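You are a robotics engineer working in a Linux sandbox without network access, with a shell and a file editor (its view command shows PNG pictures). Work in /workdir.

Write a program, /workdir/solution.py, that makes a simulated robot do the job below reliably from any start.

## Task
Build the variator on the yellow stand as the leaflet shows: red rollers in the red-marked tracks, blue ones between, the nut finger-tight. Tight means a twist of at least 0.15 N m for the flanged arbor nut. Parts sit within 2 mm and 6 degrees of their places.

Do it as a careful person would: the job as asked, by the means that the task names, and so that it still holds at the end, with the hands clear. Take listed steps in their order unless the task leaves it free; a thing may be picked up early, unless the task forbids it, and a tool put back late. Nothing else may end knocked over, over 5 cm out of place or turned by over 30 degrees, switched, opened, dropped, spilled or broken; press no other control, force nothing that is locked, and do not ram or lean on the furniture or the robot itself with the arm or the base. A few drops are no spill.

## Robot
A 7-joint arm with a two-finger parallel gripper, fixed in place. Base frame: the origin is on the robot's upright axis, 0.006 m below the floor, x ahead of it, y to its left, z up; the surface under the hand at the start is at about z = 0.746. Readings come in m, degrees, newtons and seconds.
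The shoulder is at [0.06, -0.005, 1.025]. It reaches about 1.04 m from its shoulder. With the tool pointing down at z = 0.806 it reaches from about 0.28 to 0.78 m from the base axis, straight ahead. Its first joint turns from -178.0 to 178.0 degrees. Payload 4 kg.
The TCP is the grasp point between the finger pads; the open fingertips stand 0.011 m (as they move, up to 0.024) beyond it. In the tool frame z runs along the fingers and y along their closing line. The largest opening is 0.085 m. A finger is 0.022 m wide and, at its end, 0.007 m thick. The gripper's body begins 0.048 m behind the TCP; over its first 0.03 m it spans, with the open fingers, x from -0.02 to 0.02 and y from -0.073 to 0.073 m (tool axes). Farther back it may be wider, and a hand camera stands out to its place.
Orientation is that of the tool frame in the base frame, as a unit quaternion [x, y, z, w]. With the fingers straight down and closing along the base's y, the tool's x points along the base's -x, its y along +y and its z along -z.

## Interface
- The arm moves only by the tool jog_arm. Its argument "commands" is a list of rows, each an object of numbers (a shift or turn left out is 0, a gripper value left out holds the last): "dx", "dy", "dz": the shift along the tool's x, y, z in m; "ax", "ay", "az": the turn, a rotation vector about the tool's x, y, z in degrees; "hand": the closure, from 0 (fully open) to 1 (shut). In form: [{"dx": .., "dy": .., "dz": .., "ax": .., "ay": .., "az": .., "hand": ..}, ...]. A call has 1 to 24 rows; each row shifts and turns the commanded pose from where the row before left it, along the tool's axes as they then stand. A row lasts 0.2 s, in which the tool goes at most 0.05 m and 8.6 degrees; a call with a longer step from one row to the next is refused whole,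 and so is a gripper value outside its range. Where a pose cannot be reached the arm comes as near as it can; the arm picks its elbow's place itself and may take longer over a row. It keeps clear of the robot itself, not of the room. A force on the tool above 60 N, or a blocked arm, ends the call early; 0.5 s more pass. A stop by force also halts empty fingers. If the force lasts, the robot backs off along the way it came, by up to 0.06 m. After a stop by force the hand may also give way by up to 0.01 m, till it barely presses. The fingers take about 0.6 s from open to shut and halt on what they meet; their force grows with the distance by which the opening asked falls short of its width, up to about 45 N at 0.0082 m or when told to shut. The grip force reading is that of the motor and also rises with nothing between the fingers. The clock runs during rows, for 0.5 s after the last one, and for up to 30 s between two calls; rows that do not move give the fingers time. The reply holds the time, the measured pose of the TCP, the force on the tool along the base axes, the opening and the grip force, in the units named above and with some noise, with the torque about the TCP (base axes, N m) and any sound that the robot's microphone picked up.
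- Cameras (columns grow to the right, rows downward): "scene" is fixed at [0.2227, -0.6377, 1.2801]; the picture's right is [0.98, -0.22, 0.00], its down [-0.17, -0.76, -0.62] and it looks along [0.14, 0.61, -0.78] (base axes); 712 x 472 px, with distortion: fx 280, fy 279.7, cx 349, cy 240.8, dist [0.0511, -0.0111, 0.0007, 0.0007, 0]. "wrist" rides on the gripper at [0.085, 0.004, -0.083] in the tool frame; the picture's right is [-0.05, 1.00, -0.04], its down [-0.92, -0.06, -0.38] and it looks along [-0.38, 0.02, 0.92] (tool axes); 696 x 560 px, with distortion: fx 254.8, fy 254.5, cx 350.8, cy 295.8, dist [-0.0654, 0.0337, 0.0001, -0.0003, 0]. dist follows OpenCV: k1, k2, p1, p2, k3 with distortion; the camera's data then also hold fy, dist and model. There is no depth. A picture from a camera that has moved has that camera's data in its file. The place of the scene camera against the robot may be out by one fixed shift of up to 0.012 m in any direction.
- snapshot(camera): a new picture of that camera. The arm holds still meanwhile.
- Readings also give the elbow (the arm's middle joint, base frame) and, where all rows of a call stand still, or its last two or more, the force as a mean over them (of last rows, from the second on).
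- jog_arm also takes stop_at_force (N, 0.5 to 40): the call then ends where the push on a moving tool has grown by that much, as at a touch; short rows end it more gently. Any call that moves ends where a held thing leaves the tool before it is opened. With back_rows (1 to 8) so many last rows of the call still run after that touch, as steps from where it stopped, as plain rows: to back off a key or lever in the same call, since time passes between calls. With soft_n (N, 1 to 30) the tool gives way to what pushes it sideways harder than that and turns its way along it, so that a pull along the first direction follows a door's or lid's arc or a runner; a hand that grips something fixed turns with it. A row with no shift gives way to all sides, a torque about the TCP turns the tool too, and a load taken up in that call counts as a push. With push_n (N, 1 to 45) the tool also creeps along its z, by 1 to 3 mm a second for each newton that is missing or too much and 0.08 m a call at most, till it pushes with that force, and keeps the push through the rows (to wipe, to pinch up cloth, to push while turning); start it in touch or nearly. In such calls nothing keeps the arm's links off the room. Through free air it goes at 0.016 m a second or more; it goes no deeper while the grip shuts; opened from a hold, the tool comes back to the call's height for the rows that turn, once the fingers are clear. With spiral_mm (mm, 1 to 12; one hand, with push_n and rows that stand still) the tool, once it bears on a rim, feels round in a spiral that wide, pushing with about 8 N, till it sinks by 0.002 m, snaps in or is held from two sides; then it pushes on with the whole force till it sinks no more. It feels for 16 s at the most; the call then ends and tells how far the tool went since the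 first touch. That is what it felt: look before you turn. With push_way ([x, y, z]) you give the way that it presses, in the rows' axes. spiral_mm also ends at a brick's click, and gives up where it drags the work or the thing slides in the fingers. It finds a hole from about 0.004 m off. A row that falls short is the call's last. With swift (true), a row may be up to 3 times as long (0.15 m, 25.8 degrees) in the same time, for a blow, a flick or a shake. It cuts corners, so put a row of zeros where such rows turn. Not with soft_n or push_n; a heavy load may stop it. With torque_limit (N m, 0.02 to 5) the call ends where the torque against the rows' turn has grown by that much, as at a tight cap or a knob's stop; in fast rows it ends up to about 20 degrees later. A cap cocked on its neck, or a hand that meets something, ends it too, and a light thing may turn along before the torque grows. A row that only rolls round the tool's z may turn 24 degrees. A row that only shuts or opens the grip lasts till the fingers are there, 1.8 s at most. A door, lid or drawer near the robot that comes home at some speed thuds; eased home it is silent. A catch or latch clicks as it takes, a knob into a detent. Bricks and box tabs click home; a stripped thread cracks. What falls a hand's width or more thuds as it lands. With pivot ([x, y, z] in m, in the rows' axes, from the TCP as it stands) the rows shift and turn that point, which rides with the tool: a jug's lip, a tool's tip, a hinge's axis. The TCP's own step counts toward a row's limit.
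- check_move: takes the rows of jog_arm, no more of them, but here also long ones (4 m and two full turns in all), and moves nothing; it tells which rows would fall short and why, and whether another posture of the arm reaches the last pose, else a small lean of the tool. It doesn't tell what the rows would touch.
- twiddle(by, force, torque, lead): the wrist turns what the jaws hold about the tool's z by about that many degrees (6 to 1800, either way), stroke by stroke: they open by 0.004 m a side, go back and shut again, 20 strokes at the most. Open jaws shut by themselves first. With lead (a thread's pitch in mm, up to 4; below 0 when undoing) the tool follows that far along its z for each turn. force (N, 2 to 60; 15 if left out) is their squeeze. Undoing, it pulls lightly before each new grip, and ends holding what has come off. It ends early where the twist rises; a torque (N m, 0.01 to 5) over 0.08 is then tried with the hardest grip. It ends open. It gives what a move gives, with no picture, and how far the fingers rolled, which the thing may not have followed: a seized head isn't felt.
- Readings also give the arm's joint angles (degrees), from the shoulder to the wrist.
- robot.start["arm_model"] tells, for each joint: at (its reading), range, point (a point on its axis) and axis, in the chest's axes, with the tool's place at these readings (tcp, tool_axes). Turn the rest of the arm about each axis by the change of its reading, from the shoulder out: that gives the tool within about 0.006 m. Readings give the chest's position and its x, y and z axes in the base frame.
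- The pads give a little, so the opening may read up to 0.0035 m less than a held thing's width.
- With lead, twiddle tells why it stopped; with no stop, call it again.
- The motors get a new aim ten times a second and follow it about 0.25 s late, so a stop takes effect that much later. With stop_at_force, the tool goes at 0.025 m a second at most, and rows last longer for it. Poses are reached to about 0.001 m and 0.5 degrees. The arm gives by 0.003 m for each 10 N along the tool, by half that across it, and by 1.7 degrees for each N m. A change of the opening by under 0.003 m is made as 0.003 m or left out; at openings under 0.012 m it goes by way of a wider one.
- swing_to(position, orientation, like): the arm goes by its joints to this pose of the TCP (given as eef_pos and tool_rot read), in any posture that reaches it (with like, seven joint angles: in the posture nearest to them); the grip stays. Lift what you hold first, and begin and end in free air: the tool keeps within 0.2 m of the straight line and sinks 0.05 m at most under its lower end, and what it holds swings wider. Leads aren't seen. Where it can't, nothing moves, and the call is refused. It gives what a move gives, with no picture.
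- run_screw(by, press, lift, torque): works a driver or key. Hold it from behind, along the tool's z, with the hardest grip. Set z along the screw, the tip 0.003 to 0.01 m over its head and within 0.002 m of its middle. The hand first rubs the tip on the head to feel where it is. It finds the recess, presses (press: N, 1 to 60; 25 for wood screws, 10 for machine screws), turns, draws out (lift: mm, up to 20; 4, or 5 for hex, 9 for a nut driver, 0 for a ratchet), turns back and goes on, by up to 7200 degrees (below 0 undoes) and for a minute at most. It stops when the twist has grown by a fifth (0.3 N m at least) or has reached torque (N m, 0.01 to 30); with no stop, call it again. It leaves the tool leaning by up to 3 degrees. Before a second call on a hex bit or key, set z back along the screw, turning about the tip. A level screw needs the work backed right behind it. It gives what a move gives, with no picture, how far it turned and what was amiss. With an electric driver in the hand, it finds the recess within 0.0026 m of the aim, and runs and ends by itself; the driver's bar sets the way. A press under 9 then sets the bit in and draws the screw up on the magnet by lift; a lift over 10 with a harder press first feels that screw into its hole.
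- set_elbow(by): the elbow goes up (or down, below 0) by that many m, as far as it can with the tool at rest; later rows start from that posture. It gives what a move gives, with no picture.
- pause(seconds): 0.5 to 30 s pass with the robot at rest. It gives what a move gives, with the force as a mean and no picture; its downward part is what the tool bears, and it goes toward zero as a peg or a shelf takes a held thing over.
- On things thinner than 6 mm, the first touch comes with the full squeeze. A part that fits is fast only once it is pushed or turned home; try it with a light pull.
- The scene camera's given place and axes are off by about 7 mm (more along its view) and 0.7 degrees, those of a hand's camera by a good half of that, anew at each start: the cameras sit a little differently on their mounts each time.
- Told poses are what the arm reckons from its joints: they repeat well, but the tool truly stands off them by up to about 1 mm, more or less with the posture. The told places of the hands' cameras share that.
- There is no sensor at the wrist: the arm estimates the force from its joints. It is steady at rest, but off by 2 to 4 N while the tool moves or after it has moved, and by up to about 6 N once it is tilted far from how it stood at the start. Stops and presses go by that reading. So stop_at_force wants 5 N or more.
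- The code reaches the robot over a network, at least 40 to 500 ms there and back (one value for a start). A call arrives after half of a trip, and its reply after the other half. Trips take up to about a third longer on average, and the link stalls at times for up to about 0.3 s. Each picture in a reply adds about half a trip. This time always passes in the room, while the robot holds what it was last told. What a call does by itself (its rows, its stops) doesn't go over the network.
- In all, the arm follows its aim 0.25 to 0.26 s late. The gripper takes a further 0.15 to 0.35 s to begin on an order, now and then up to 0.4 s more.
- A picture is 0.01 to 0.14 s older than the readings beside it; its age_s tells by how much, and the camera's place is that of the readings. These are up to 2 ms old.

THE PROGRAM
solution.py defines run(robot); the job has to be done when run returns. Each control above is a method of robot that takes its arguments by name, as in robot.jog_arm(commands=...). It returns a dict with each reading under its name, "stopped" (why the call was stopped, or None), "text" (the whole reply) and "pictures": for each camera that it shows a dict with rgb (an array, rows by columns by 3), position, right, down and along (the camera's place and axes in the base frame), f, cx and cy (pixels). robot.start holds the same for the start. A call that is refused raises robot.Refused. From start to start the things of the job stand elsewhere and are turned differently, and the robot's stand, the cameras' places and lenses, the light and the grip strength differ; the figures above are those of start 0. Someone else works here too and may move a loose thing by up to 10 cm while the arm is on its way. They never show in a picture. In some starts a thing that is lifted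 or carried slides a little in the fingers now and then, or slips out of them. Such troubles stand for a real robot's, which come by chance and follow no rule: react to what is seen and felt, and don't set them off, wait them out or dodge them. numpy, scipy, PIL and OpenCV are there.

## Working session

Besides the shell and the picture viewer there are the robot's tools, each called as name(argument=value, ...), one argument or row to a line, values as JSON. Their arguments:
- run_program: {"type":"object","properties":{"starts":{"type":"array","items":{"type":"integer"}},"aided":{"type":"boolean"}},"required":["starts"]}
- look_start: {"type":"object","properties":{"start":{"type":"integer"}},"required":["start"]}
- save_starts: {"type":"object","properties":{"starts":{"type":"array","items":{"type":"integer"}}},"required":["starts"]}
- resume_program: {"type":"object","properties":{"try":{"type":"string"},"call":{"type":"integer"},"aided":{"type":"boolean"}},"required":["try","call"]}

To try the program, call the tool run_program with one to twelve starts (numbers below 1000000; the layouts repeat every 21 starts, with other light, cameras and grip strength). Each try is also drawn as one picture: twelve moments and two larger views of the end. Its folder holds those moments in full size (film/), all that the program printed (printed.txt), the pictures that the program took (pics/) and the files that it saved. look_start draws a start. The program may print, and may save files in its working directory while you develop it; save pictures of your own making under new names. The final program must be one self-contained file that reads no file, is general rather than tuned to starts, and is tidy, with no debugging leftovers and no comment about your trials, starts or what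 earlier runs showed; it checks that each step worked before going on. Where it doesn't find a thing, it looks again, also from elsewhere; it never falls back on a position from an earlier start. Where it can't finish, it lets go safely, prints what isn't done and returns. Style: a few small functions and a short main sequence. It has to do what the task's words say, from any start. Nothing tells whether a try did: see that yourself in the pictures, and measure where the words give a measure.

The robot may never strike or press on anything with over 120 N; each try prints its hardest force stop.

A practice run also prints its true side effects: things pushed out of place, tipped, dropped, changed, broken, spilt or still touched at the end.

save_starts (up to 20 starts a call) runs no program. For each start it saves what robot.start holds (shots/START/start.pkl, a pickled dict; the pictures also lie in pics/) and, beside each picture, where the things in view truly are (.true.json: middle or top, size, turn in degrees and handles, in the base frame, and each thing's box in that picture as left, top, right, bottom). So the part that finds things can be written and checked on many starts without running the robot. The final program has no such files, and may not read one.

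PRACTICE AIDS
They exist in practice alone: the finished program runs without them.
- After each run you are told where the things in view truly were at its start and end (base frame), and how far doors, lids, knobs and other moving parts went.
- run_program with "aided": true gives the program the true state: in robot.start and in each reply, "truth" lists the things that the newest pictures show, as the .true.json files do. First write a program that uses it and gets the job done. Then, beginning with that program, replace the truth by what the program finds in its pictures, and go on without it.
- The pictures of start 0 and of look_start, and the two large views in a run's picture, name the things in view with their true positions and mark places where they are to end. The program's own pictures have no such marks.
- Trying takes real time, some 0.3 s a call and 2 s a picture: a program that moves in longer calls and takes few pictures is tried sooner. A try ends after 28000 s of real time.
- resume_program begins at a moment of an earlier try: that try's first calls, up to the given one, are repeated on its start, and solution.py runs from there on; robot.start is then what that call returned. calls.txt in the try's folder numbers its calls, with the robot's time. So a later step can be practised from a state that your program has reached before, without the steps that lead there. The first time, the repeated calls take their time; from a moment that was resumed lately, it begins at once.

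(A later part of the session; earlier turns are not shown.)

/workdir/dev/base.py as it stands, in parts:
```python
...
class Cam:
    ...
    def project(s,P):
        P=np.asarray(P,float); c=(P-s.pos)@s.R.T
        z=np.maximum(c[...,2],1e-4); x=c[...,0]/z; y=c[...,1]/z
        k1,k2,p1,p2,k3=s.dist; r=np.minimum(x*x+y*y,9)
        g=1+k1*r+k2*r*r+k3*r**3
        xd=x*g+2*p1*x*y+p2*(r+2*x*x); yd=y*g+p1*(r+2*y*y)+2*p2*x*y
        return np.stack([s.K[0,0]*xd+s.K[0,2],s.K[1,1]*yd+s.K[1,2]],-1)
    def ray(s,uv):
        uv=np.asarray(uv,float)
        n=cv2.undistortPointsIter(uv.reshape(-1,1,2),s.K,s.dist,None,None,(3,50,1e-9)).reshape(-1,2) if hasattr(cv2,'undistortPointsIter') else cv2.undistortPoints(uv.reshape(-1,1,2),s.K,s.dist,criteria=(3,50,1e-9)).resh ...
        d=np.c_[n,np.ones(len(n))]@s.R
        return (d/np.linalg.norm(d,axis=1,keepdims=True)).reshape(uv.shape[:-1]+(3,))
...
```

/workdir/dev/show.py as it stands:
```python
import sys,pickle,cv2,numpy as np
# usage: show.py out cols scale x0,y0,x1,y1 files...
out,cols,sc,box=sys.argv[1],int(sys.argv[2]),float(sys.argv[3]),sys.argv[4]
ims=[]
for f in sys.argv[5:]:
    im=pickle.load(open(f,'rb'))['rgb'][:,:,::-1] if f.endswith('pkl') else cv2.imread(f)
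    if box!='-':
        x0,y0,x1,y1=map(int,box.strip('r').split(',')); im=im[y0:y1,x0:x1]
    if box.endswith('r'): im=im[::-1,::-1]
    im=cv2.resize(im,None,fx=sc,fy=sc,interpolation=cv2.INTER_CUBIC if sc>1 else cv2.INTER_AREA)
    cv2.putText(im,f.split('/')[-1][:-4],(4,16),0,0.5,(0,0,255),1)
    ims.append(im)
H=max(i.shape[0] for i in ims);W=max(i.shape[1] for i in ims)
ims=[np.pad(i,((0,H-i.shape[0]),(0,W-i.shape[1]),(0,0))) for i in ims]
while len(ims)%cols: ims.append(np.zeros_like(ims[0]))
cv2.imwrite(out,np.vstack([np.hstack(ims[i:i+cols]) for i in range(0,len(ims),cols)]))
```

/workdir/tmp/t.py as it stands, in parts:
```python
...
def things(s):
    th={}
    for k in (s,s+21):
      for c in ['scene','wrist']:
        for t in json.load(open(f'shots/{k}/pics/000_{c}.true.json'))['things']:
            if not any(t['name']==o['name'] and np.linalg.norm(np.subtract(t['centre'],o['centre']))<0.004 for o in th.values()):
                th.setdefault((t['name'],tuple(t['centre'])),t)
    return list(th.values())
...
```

```bash
cd /workdir
D=runs/008_start4; python3 dev/show.py tmp/a.png 4 0.55 - $D/c{0,1,2,3,4,5,6,7}.pkl $D/s{0,2,5,6}.pkl
```

```text
(no output)
```

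View /workdir/tmp/a.png

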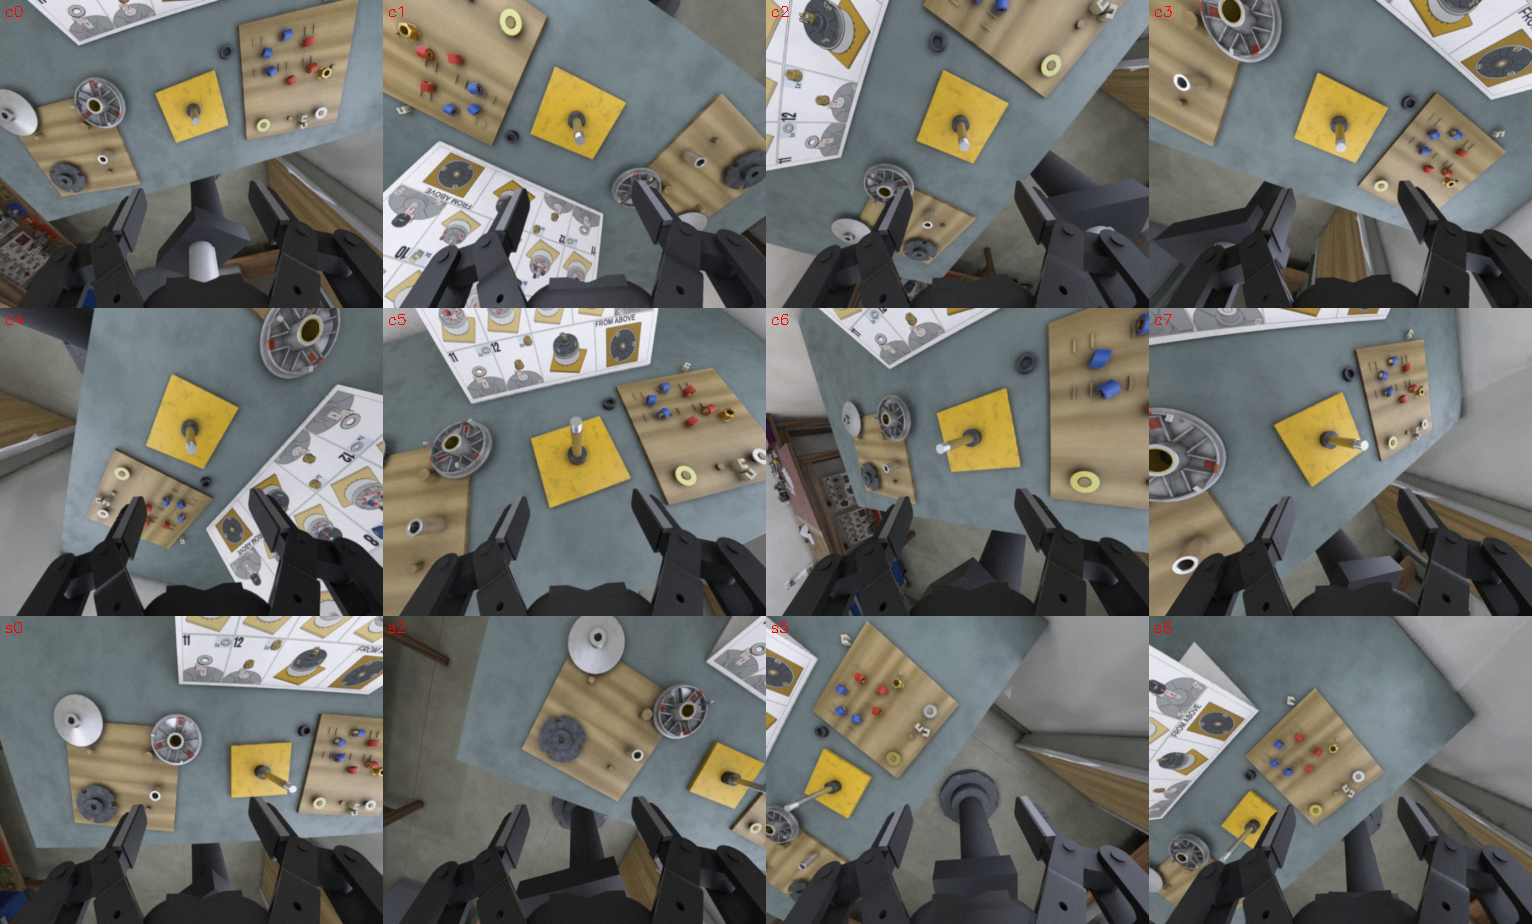

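```bash
cd /workdir && cat > dev/ba.py <<'E'
import sys,glob; sys.path.insert(0,'dev')
from base import *
from scipy.optimize import least_squares
def corrected(p,x):
    c=Cam(p); c.pos=c.pos+x[:3]@c.R*1e-3; c.R=Rot.from_rotvec(x[3:6],degrees=True).as_matrix()@c.R; return c
def ba(files):
    P=[pickle.load(open(f,'rb')) for f in files]; C=[Cam(p) for p in P]
    sift=cv2.SIFT_create(contrastThreshold=0.02,enable_precise_upscale=True); F=[]
    for c in C:
        m=np.zeros(c.rgb.shape[:2],np.uint8); m[:330]=255
        k,d=sift.detectAndCompute(cv2.cvtColor(c.rgb,cv2.COLOR_RGB2GRAY),m)
        uv=np.array([q.pt for q in k]); F.append((c.ray(uv)@c.R.T,d))
    M=[]
    for i in range(len(C)):
        for j in range(i):
            mm=[a for a,b in cv2.BFMatcher().knnMatch(F[i][1],F[j][1],k=2) if a.distance<0.7*b.distance]
            for m in mm: M.append((i,j,*F[i][0][m.queryIdx],*F[j][0][m.trainIdx]))
    M=np.array(M); I,J=M[:,0].astype(int),M[:,1].astype(int); A,B=M[:,2:5],M[:,5:8]
    pos=np.array([c.pos for c in C]); Rs=np.array([c.R for c in C])
    def res(x,sel=slice(None)):
        p=pos+x[:3]@Rs*1e-3; R=Rot.from_rotvec(x[3:6],degrees=True).as_matrix()@Rs
        k=np.ones(3)
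        if len(x)==7: k[2]+=x[6]/100
        if len(x)>7:
            e=x[6:].reshape(-1,6); p=p+e[:,:3]*1e-3; R=R@Rot.from_rotvec(e[:,3:],degrees=True).as_matrix()
        a=np.einsum('ni,nij->nj',A[sel]*k,R[I[sel]]); b=np.einsum('ni,nij->nj',B[sel]*k,R[J[sel]]); t=p[I[sel]]-p[J[sel]]
        na,nb=np.cross(t,a),np.cross(t,b)
        r=(na*b).sum(1)/np.sqrt((na**2).sum(1)+(nb**2).sum(1))*C[0].K[0,0]
        return r if len(x)<=7 else np.r_[r,(e*[.3,.3,.3,3,3,3]).ravel()]
    x=least_squares(res,np.zeros(6),loss='cauchy',f_scale=1).x
    sel=np.abs(res(x))<1.5
    x=least_squares(res,x,args=(sel,),loss='cauchy',f_scale=.3).x
    print(len(M),sel.sum(),x,np.median(np.abs(res(x,sel))))
    y=least_squares(res,np.r_[x,0],args=(sel,),loss='cauchy',f_scale=.3).x; print('f',y,np.median(np.abs(res(y,sel))))
    y=least_squares(res,np.r_[x,np.zeros(6*len(C))],args=(sel,),loss='cauchy',f_scale=.3).x
    print('per view',y[:6],np.median(np.abs(res(y,sel))),y[6:].reshape(-1,6).std(0))
    return x
if __name__=='__main__':
    for s in (6,7,4):
        ba(sorted(glob.glob(f'runs/008_start{s}/*.pkl')))
E
time python3 dev/ba.py
```

```text
2342 1126 [ 2.2953 -1.0235  7.3809  0.1379 -0.0351  0.6404] 0.32841305806221904
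f [ 2.2303 -1.067   6.395   0.1481 -0.0485  0.6392  0.3878] 0.3141280786292907
per view [ 1.994   0.0012  6.8787 -0.013  -0.0828  0.6357] 0.20131878765169134 [0.3463 0.5489 0.313  0.0935 0.0497 0.0613]
4411 2672 [-5.4508 -0.9907 -3.7503  0.0898  0.7413 -0.4007] 0.28092458808741205
f [-5.4461 -0.9403 -4.7093  0.078   0.7367 -0.4047  0.401 ] 0.2826689995453156
per view [-6.052  -0.4323 -2.9243 -0.022   0.6925 -0.4138] 0.16525233284387442 [0.2114 0.2482 0.4627 0.0431 0.0751 0.0728]
5094 2879 [-2.7919 -1.0116  5.9539  0.3285  0.2137 -0.0688] 0.22545770495068448
f [-2.7894 -0.9952  5.4627  0.323   0.214  -0.0689  0.1945] 0.2226294653840161
per view [-2.7719 -0.9841  6.061   0.3217  0.2157 -0.1005] 0.18813844655671189 [0.1313 0.3106 0.3572 0.051  0.0414 0.0299]
real	0m7.956s
user	0m13.229s
sys	0m0.521s
```

```bash
cd /workdir && D=runs/008_start6; python3 dev/show.py tmp/a.png 1 3 120,330,560,520 $D/c1.pkl runs/005_start6/arb_a.pkl
```

```text
(no output)
```

View /workdir/tmp/a.png

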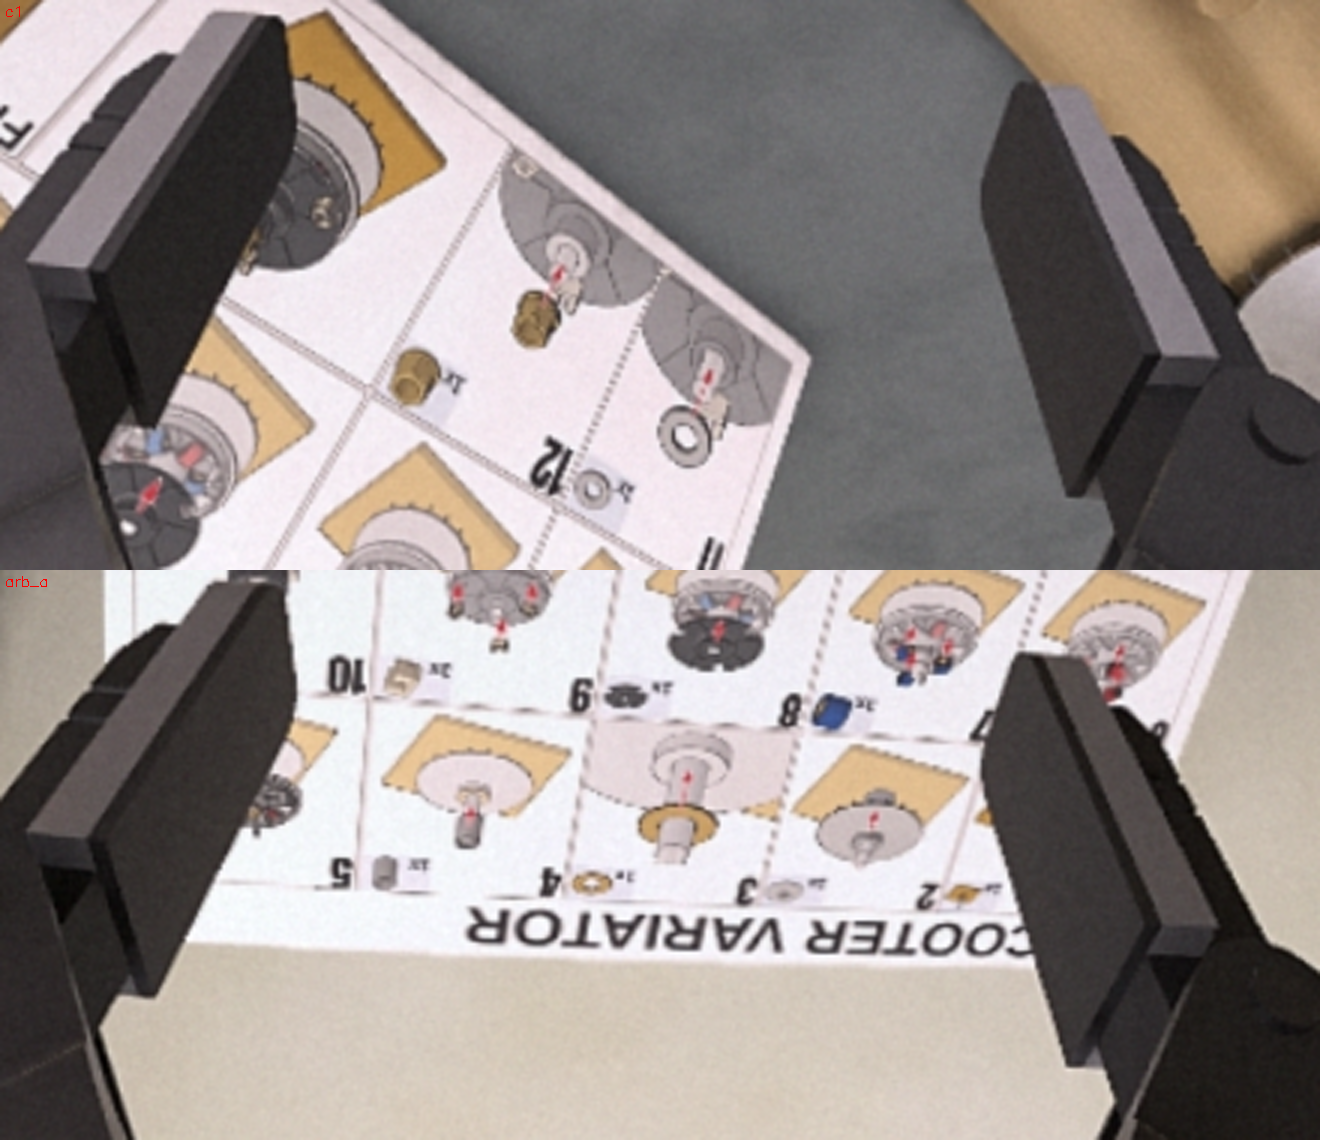

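```bash
cd /workdir && cat > dev/rz.py <<'E'
import sys,glob; sys.path.insert(0,'dev')
from base import *
from ba import corrected
from scipy.ndimage import map_coordinates,maximum_filter
from scipy.optimize import minimize
X6=np.array([1.994,0.0,6.8787,-0.013,-0.0828,0.6357])
def load(n):
    d={'4':'runs/004_start6/','5':'runs/005_start6/','8':'runs/008_start6/'}[n[0]]
    c=corrected(pickle.load(open(d+n[1:]+'.pkl','rb')),X6)
    g=cv2.GaussianBlur(np.sqrt(c.rgb.astype(np.float32))*16,(0,0),0.8)
    gx,gy=cv2.Scharr(g,-1,1,0)/32,cv2.Scharr(g,-1,0,1)/32
    e=(gx**2+gy**2).sum(2); w=1/np.sqrt(e+1e-3)/(np.sqrt(e)+8)
    c.F=((gx**2-gy**2).sum(2)*w,(2*gx*gy).sum(2)*w); return c
A=np.linspace(0,2*np.pi,72,endpoint=False); U=np.c_[np.cos(A),np.sin(A),0*A]; T=np.c_[-np.sin(A),np.cos(A),0*A]
def ev(c,P,T):
    uv=c.project(P); t=c.project(P+T*1e-4)-uv; t/=np.linalg.norm(t,axis=-1,keepdims=True)
    a,b=[map_coordinates(f,[uv[...,1],uv[...,0]],order=1) for f in c.F]
    return -(a*(t[...,0]**2-t[...,1]**2)+b*2*t[...,0]*t[...,1])
def rz(views,ctr,rs,zs):
    P=np.array(ctr)+rs[None,:,None,None]*U+zs[:,None,None,None]*np.array([0,0,1])
    return np.mean([np.maximum(ev(c,P*1e-3,T),0).mean(-1) for c in views],0)
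S=1.027
parts=dict(
 mdf=([456,-316,751.4],['4mdf_top','4mdf_a','4mdf_b','4mdf_c','5mdf_top'],58,44),
 nrp=([539,-145,761.3],['4nrp_top','4nrp_a','4lsb_a','5nrp_top'],55,18),
 fdf=([695,-235,751.4],['4fdf_a','4fdf_top','4nrp_a','8s1'],58,34),
 lsb=([427,-203,751.4],['4lsb_a','8c6','8s3','5mdf_top'],16,44),
 shim=([202,-533,760.3],['4sg_top','4sg_a','5sg_top','5sg_d'],18,8),
 nut=([172,-621,751.4],['4nut_a','5nut_a','5sg_top'],15,16),
 col=([243,-735,751.4],['5col_a','8s6','5nut_a'],15,16),
 arb=([404,-488,742.4],['4arb_a','4arb_b','5arb_a','5arb_b','8c5','8c6','8c7'],18,125))
if __name__=='__main__':
  for n,(ctr,vs,rm,zm) in parts.items():
    V=[load(v) for v in vs]; ctr=np.array(ctr,float)
    rs=np.arange(4,min(rm,22),.5); zs=np.arange(zm-10,zm,.5)
    best=max(((rz(V,ctr+[dx,dy,0],rs,zs)**4).sum(),dx,dy) for dx in np.arange(-2,2.1,.33) for dy in np.arange(-2,2.1,.33))
    ctr+=[best[1],best[2],0]
    rs=np.arange(4,rm,.15); zs=np.arange(-3,zm,.2); M=rz(V,ctr,rs,zs)
    pk=np.argwhere((M==maximum_filter(M,7)))
    pk=sorted(pk,key=lambda i:-M[tuple(i)])[:12 if rm>50 else 7]
    print(n,np.round(best[1:],1),' '.join(f'(r{rs[j]/S:.1f} z{zs[i]/S:.1f} {M[i,j]:.2f})' for i,j in pk))
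E
time python3 dev/rz.py
```

```text
mdf [ 0.6 -1.7] (r11.8 z34.9 0.67) (r16.5 z34.7 0.57) (r13.1 z34.9 0.54) (r46.4 z23.0 0.45) (r11.5 z38.0 0.35) (r16.6 z31.4 0.35) (r48.9 z23.4 0.35) (r49.8 z20.6 0.32) (r54.1 z12.9 0.31) (r12.2 z40.7 0.31) (r11.2 z41.1 0.31) (r17.2 z26.7 0.30)
nrp [ 0.3 -1. ] (r7.1 z12.3 0.53) (r50.2 z2.5 0.43) (r19.8 z12.1 0.39) (r20.3 z2.7 0.29) (r7.5 z7.2 0.27) (r7.3 z15.6 0.27) (r8.0 z1.8 0.27) (r4.0 z13.0 0.25) (r20.4 z8.0 0.25) (r19.1 z16.0 0.24) (r8.0 z-2.9 0.22) (r51.4 z-2.9 0.20)
fdf [ 0.3 -1.3] (r6.5 z27.5 0.61) (r54.1 z9.3 0.54) (r6.4 z30.0 0.49) (r13.8 z28.0 0.44) (r6.5 z25.5 0.42) (r6.4 z31.9 0.41) (r6.2 z14.8 0.34) (r15.0 z19.1 0.33) (r6.1 z16.7 0.32) (r6.7 z21.2 0.29) (r56.3 z3.5 0.28) (r14.1 z24.9 0.28)
lsb [ 0.3 -0.7] (r7.1 z36.6 0.45) (r8.0 z37.6 0.38) (r11.2 z37.6 0.35) (r7.5 z39.9 0.27) (r11.5 z35.2 0.24) (r11.1 z40.3 0.24) (r9.3 z38.9 0.23)
shim [-0.3 -0.7] (r6.2 z2.7 0.61) (r7.4 z1.6 0.52) (r15.6 z1.2 0.49) (r6.4 z1.2 0.46) (r5.9 z6.6 0.25) (r4.9 z7.0 0.23) (r5.1 z-2.5 0.22)
nut [-1.3 -1.7] (r5.9 z12.3 0.48) (r11.8 z1.4 0.25) (r10.9 z0.4 0.24) (r9.0 z12.3 0.21) (r13.1 z3.7 0.17) (r7.3 z13.4 0.17) (r4.0 z13.6 0.16)
col [-1.  -0.7] (r7.1 z10.9 0.62) (r12.7 z11.3 0.57) (r8.0 z11.7 0.55) (r12.8 z8.0 0.37) (r7.7 z14.6 0.36) (r12.7 z6.4 0.35) (r8.0 z6.8 0.34)
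arb [-0.3 -0.3] (r5.6 z117.0 0.50) (r15.4 z28.8 0.30) (r5.6 z102.4 0.29) (r15.6 z13.0 0.25) (r7.1 z30.4 0.22) (r4.9 z100.3 0.21) (r17.3 z19.1 0.20)
real	0m49.067s
user	0m42.959s
sys	0m6.204s
```

```bash
cd /workdir && cat > tmp/t.py <<'E'
import sys; sys.path.insert(0,'dev')
from rz import *
def patch(v,ctr,yaw,o,e1,e2,r1,r2,k):
    c=load(v); R=Rot.from_euler('z',yaw,degrees=True).as_matrix()
    a,b=np.meshgrid(np.arange(*r1,1/k),np.arange(r2[1],r2[0],-1/k))
    P=(np.array(o)+a[...,None]*np.array(e1)+b[...,None]*np.array(e2))*S@R.T+ctr
    uv=c.project(P*1e-3).astype(np.float32)
    im=cv2.remap(c.rgb,uv[...,0],uv[...,1],cv2.INTER_CUBIC)[:,:,::-1].copy()
    g=im.copy(); st=5 if k<15 else 2
    for x in range(-100,100,st):
        if r1[0]<x<r1[1]: X=int((x-r1[0])*k); cv2.line(g,(X,0),(X,2000),(0,255,0)); cv2.putText(im,str(x),(X,12),0,.4,(0,0,255))
        if r2[0]<x<r2[1]: Y=int((r2[1]-x)*k); cv2.line(g,(0,Y),(2000,Y),(0,255,0)); cv2.putText(im,str(x),(0,Y),0,.4,(0,0,255))
    return cv2.addWeighted(im,.8,g,.2,0)[:400,:480]
X,Y,Z=np.eye(3)
m=[456.6,-317.7,751.4]; g=[188.7,-503.7,751.4]
ims=[patch('5mdf_top',m,-4,[0,0,21],X,Y,(8,56),(-20,20),10),patch('5mdf_top',m,-4+30,[0,0,37.7],X,Y,(32,56),(-10,10),20),patch('5nrp_top',[539.3,-146,761.3],-9+30,[0,0,2.5],X,Y,(32,56),(-10,10),20),
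patch('5sg_top',g,13,[0,0,13.5],X,Y,(-12,12),(-10,10),20),patch('5sg_e',g,13,[5.5,0,0],Y,Z,(-12,12),(-3,17),20),patch('5sg_d',g,13,[0,7.7,0],X,Z,(-12,12),(-3,17),20)]
cv2.imwrite('tmp/a.png',np.vstack([np.hstack(ims[:3]),np.hstack(ims[3:])]))
E
python3 tmp/t.py
```

```text
(no output)
```

View /workdir/tmp/a.png

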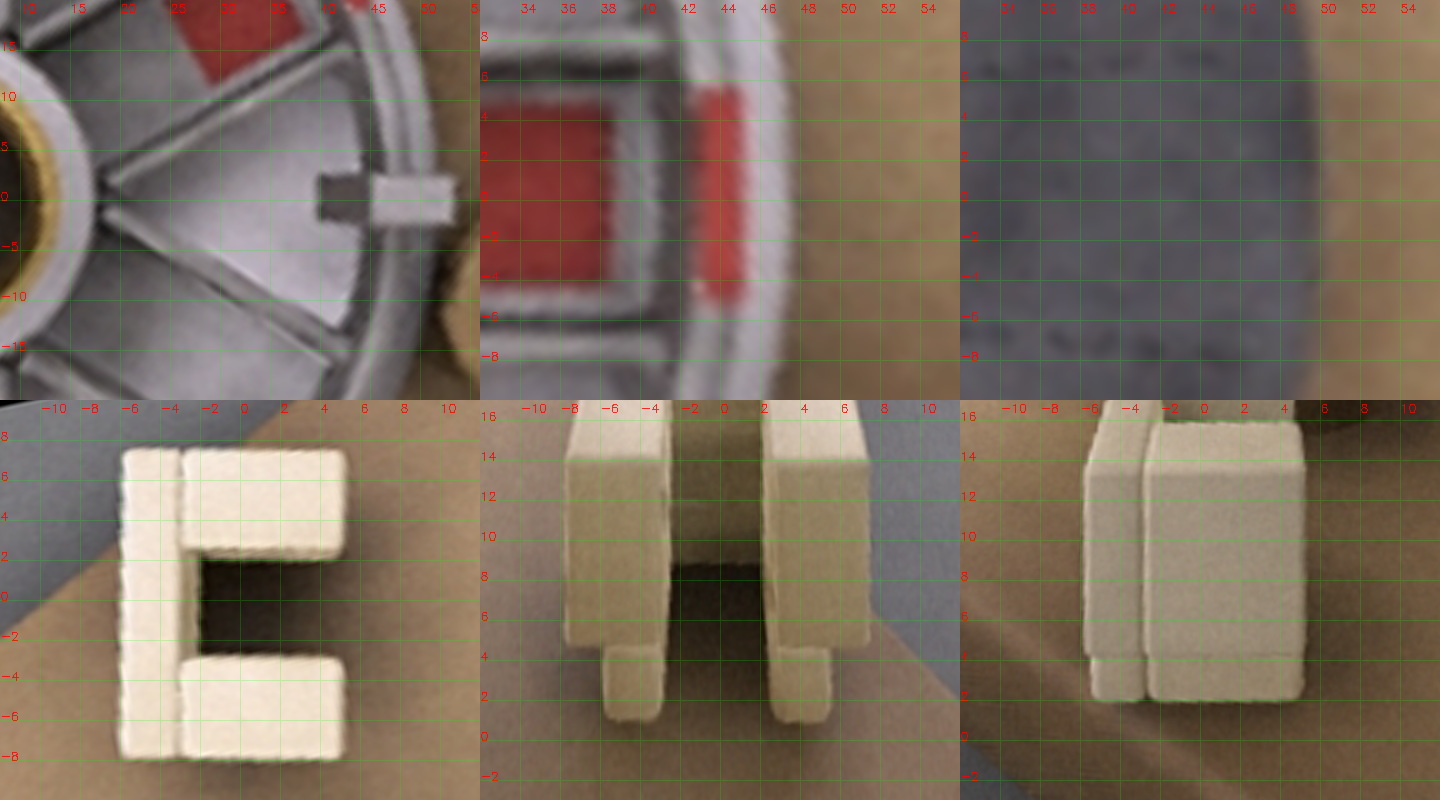

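```bash
cd /workdir && python3 - <<'E'
s=open('tmp/t.py').read()
s=s[:s.index('ims=[')]+'''
ims=[patch('5mdf_top',m,-4+30,[0,0,21],X,Y,(8,56),(-20,20),10),patch('5mdf_top',m,-4,[0,0,37.7],X,Y,(32,56),(-10,10),20),patch('4nrp_top',[539.3,-146,761.3],-9,[0,0,2.5],X,Y,(32,56),(-10,10),20),
patch('4mdf_b',m,-4-90,[0,7.5,0],X,Z,(8,56),(0,40),10),patch('4mdf_top',m,-4-30,[0,0,21],X,Y,(8,56),(-20,20),10),patch('4nut_a',[170.7,-622.7,751.4],-108,[0,0,12.3],X,Y,(-12,12),(-10,10),20)]
cv2.imwrite('tmp/a.png',np.vstack([np.hstack(ims[:3]),np.hstack(ims[3:])]))
# fingers
c=load('5arb_a'); p=pickle.load(open('runs/005_start6/arb_a.pkl','rb'))
for uv in [(28,830),(88,837),(103,839),(228,583),(270,585),(286,586),(1216,925),(1160,925),(1145,925),(1015,655),(1033,655),(1085,660)]:
    d=p['R'].T@c.ray(np.array([120+(uv[0]+.5)/3-.5,330+(uv[1]-570+.5)/3-.5])); o=p['R'].T@(c.pos-p['tcp'])
    print(uv,((o+d*(0.011-o[0])/d[0])*1000).round(1))
'''
open('tmp/t.py','w').write(s)
E
python3 tmp/t.py
```

```text
(28, 830) [ 11.  -49.1 -26.2]
(88, 837) [ 11.  -44.1 -26.2]
(103, 839) [ 11.  -42.9 -26.3]
(228, 583) [ 11.  -47.3   7.6]
(270, 585) [ 11.  -42.7   7.9]
(286, 586) [ 11. -41.   8.]
(1216, 925) [ 11.   49.1 -26.3]
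(1160, 925) [ 11.   44.  -26.6]
(1145, 925) [ 11.   42.6 -26.6]
(1015, 655) [11.  41.   7.2]
(1033, 655) [11.  43.1  7.5]
(1085, 660) [11.  49.2  7.3]
```

View /workdir/tmp/a.png

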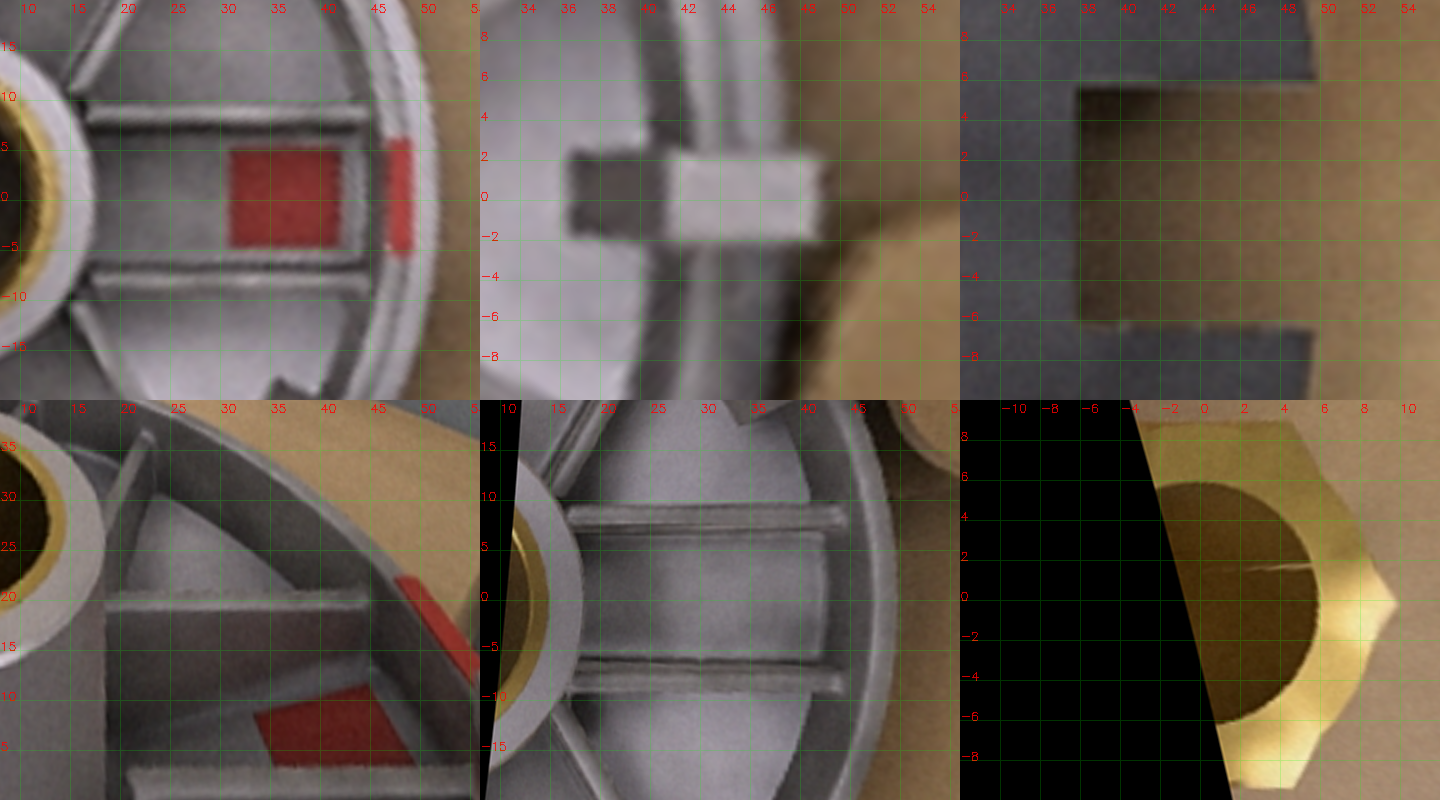

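```bash
cd /workdir
python3 - <<'E'
s=open('tmp/t.py').read()
s=s[:s.index('ims=[')].replace('st=5 if k<15 else 2','st=10 if k<5 else 5 if k<15 else 2').replace('range(-100,100','range(-100,140')+'''
m=[403.7,-488.3,742.4]
ims=[patch('8c1',m,-139,[0,0,11.5],X,Y,(-80,80),(-66.6,66.7),3),patch('8c3',m,-139,[0,0,11.5],X,Y,(-80,80),(-66.6,66.7),3),patch('8c5',m,-139,[0,-62,0],X,Z,(-80,-32),(-10,30),10),
patch('5arb_a',m,-135,[0,0,0],X,Z,(-24,24),(5,45),10),patch('4arb_a',m,-135,[0,0,0],X,Z,(-12,12),(99,119),20),patch('8s6',[118,-640,760.3],0,[0,0,2],X,Y,(-24,24),(-20,20),10)]
cv2.imwrite('tmp/a.png',np.vstack([np.hstack(ims[:3]),np.hstack(ims[3:])]))
'''
open('tmp/t.py','w').write(s)
E
python3 tmp/t.py
```

```text
(no output)
```

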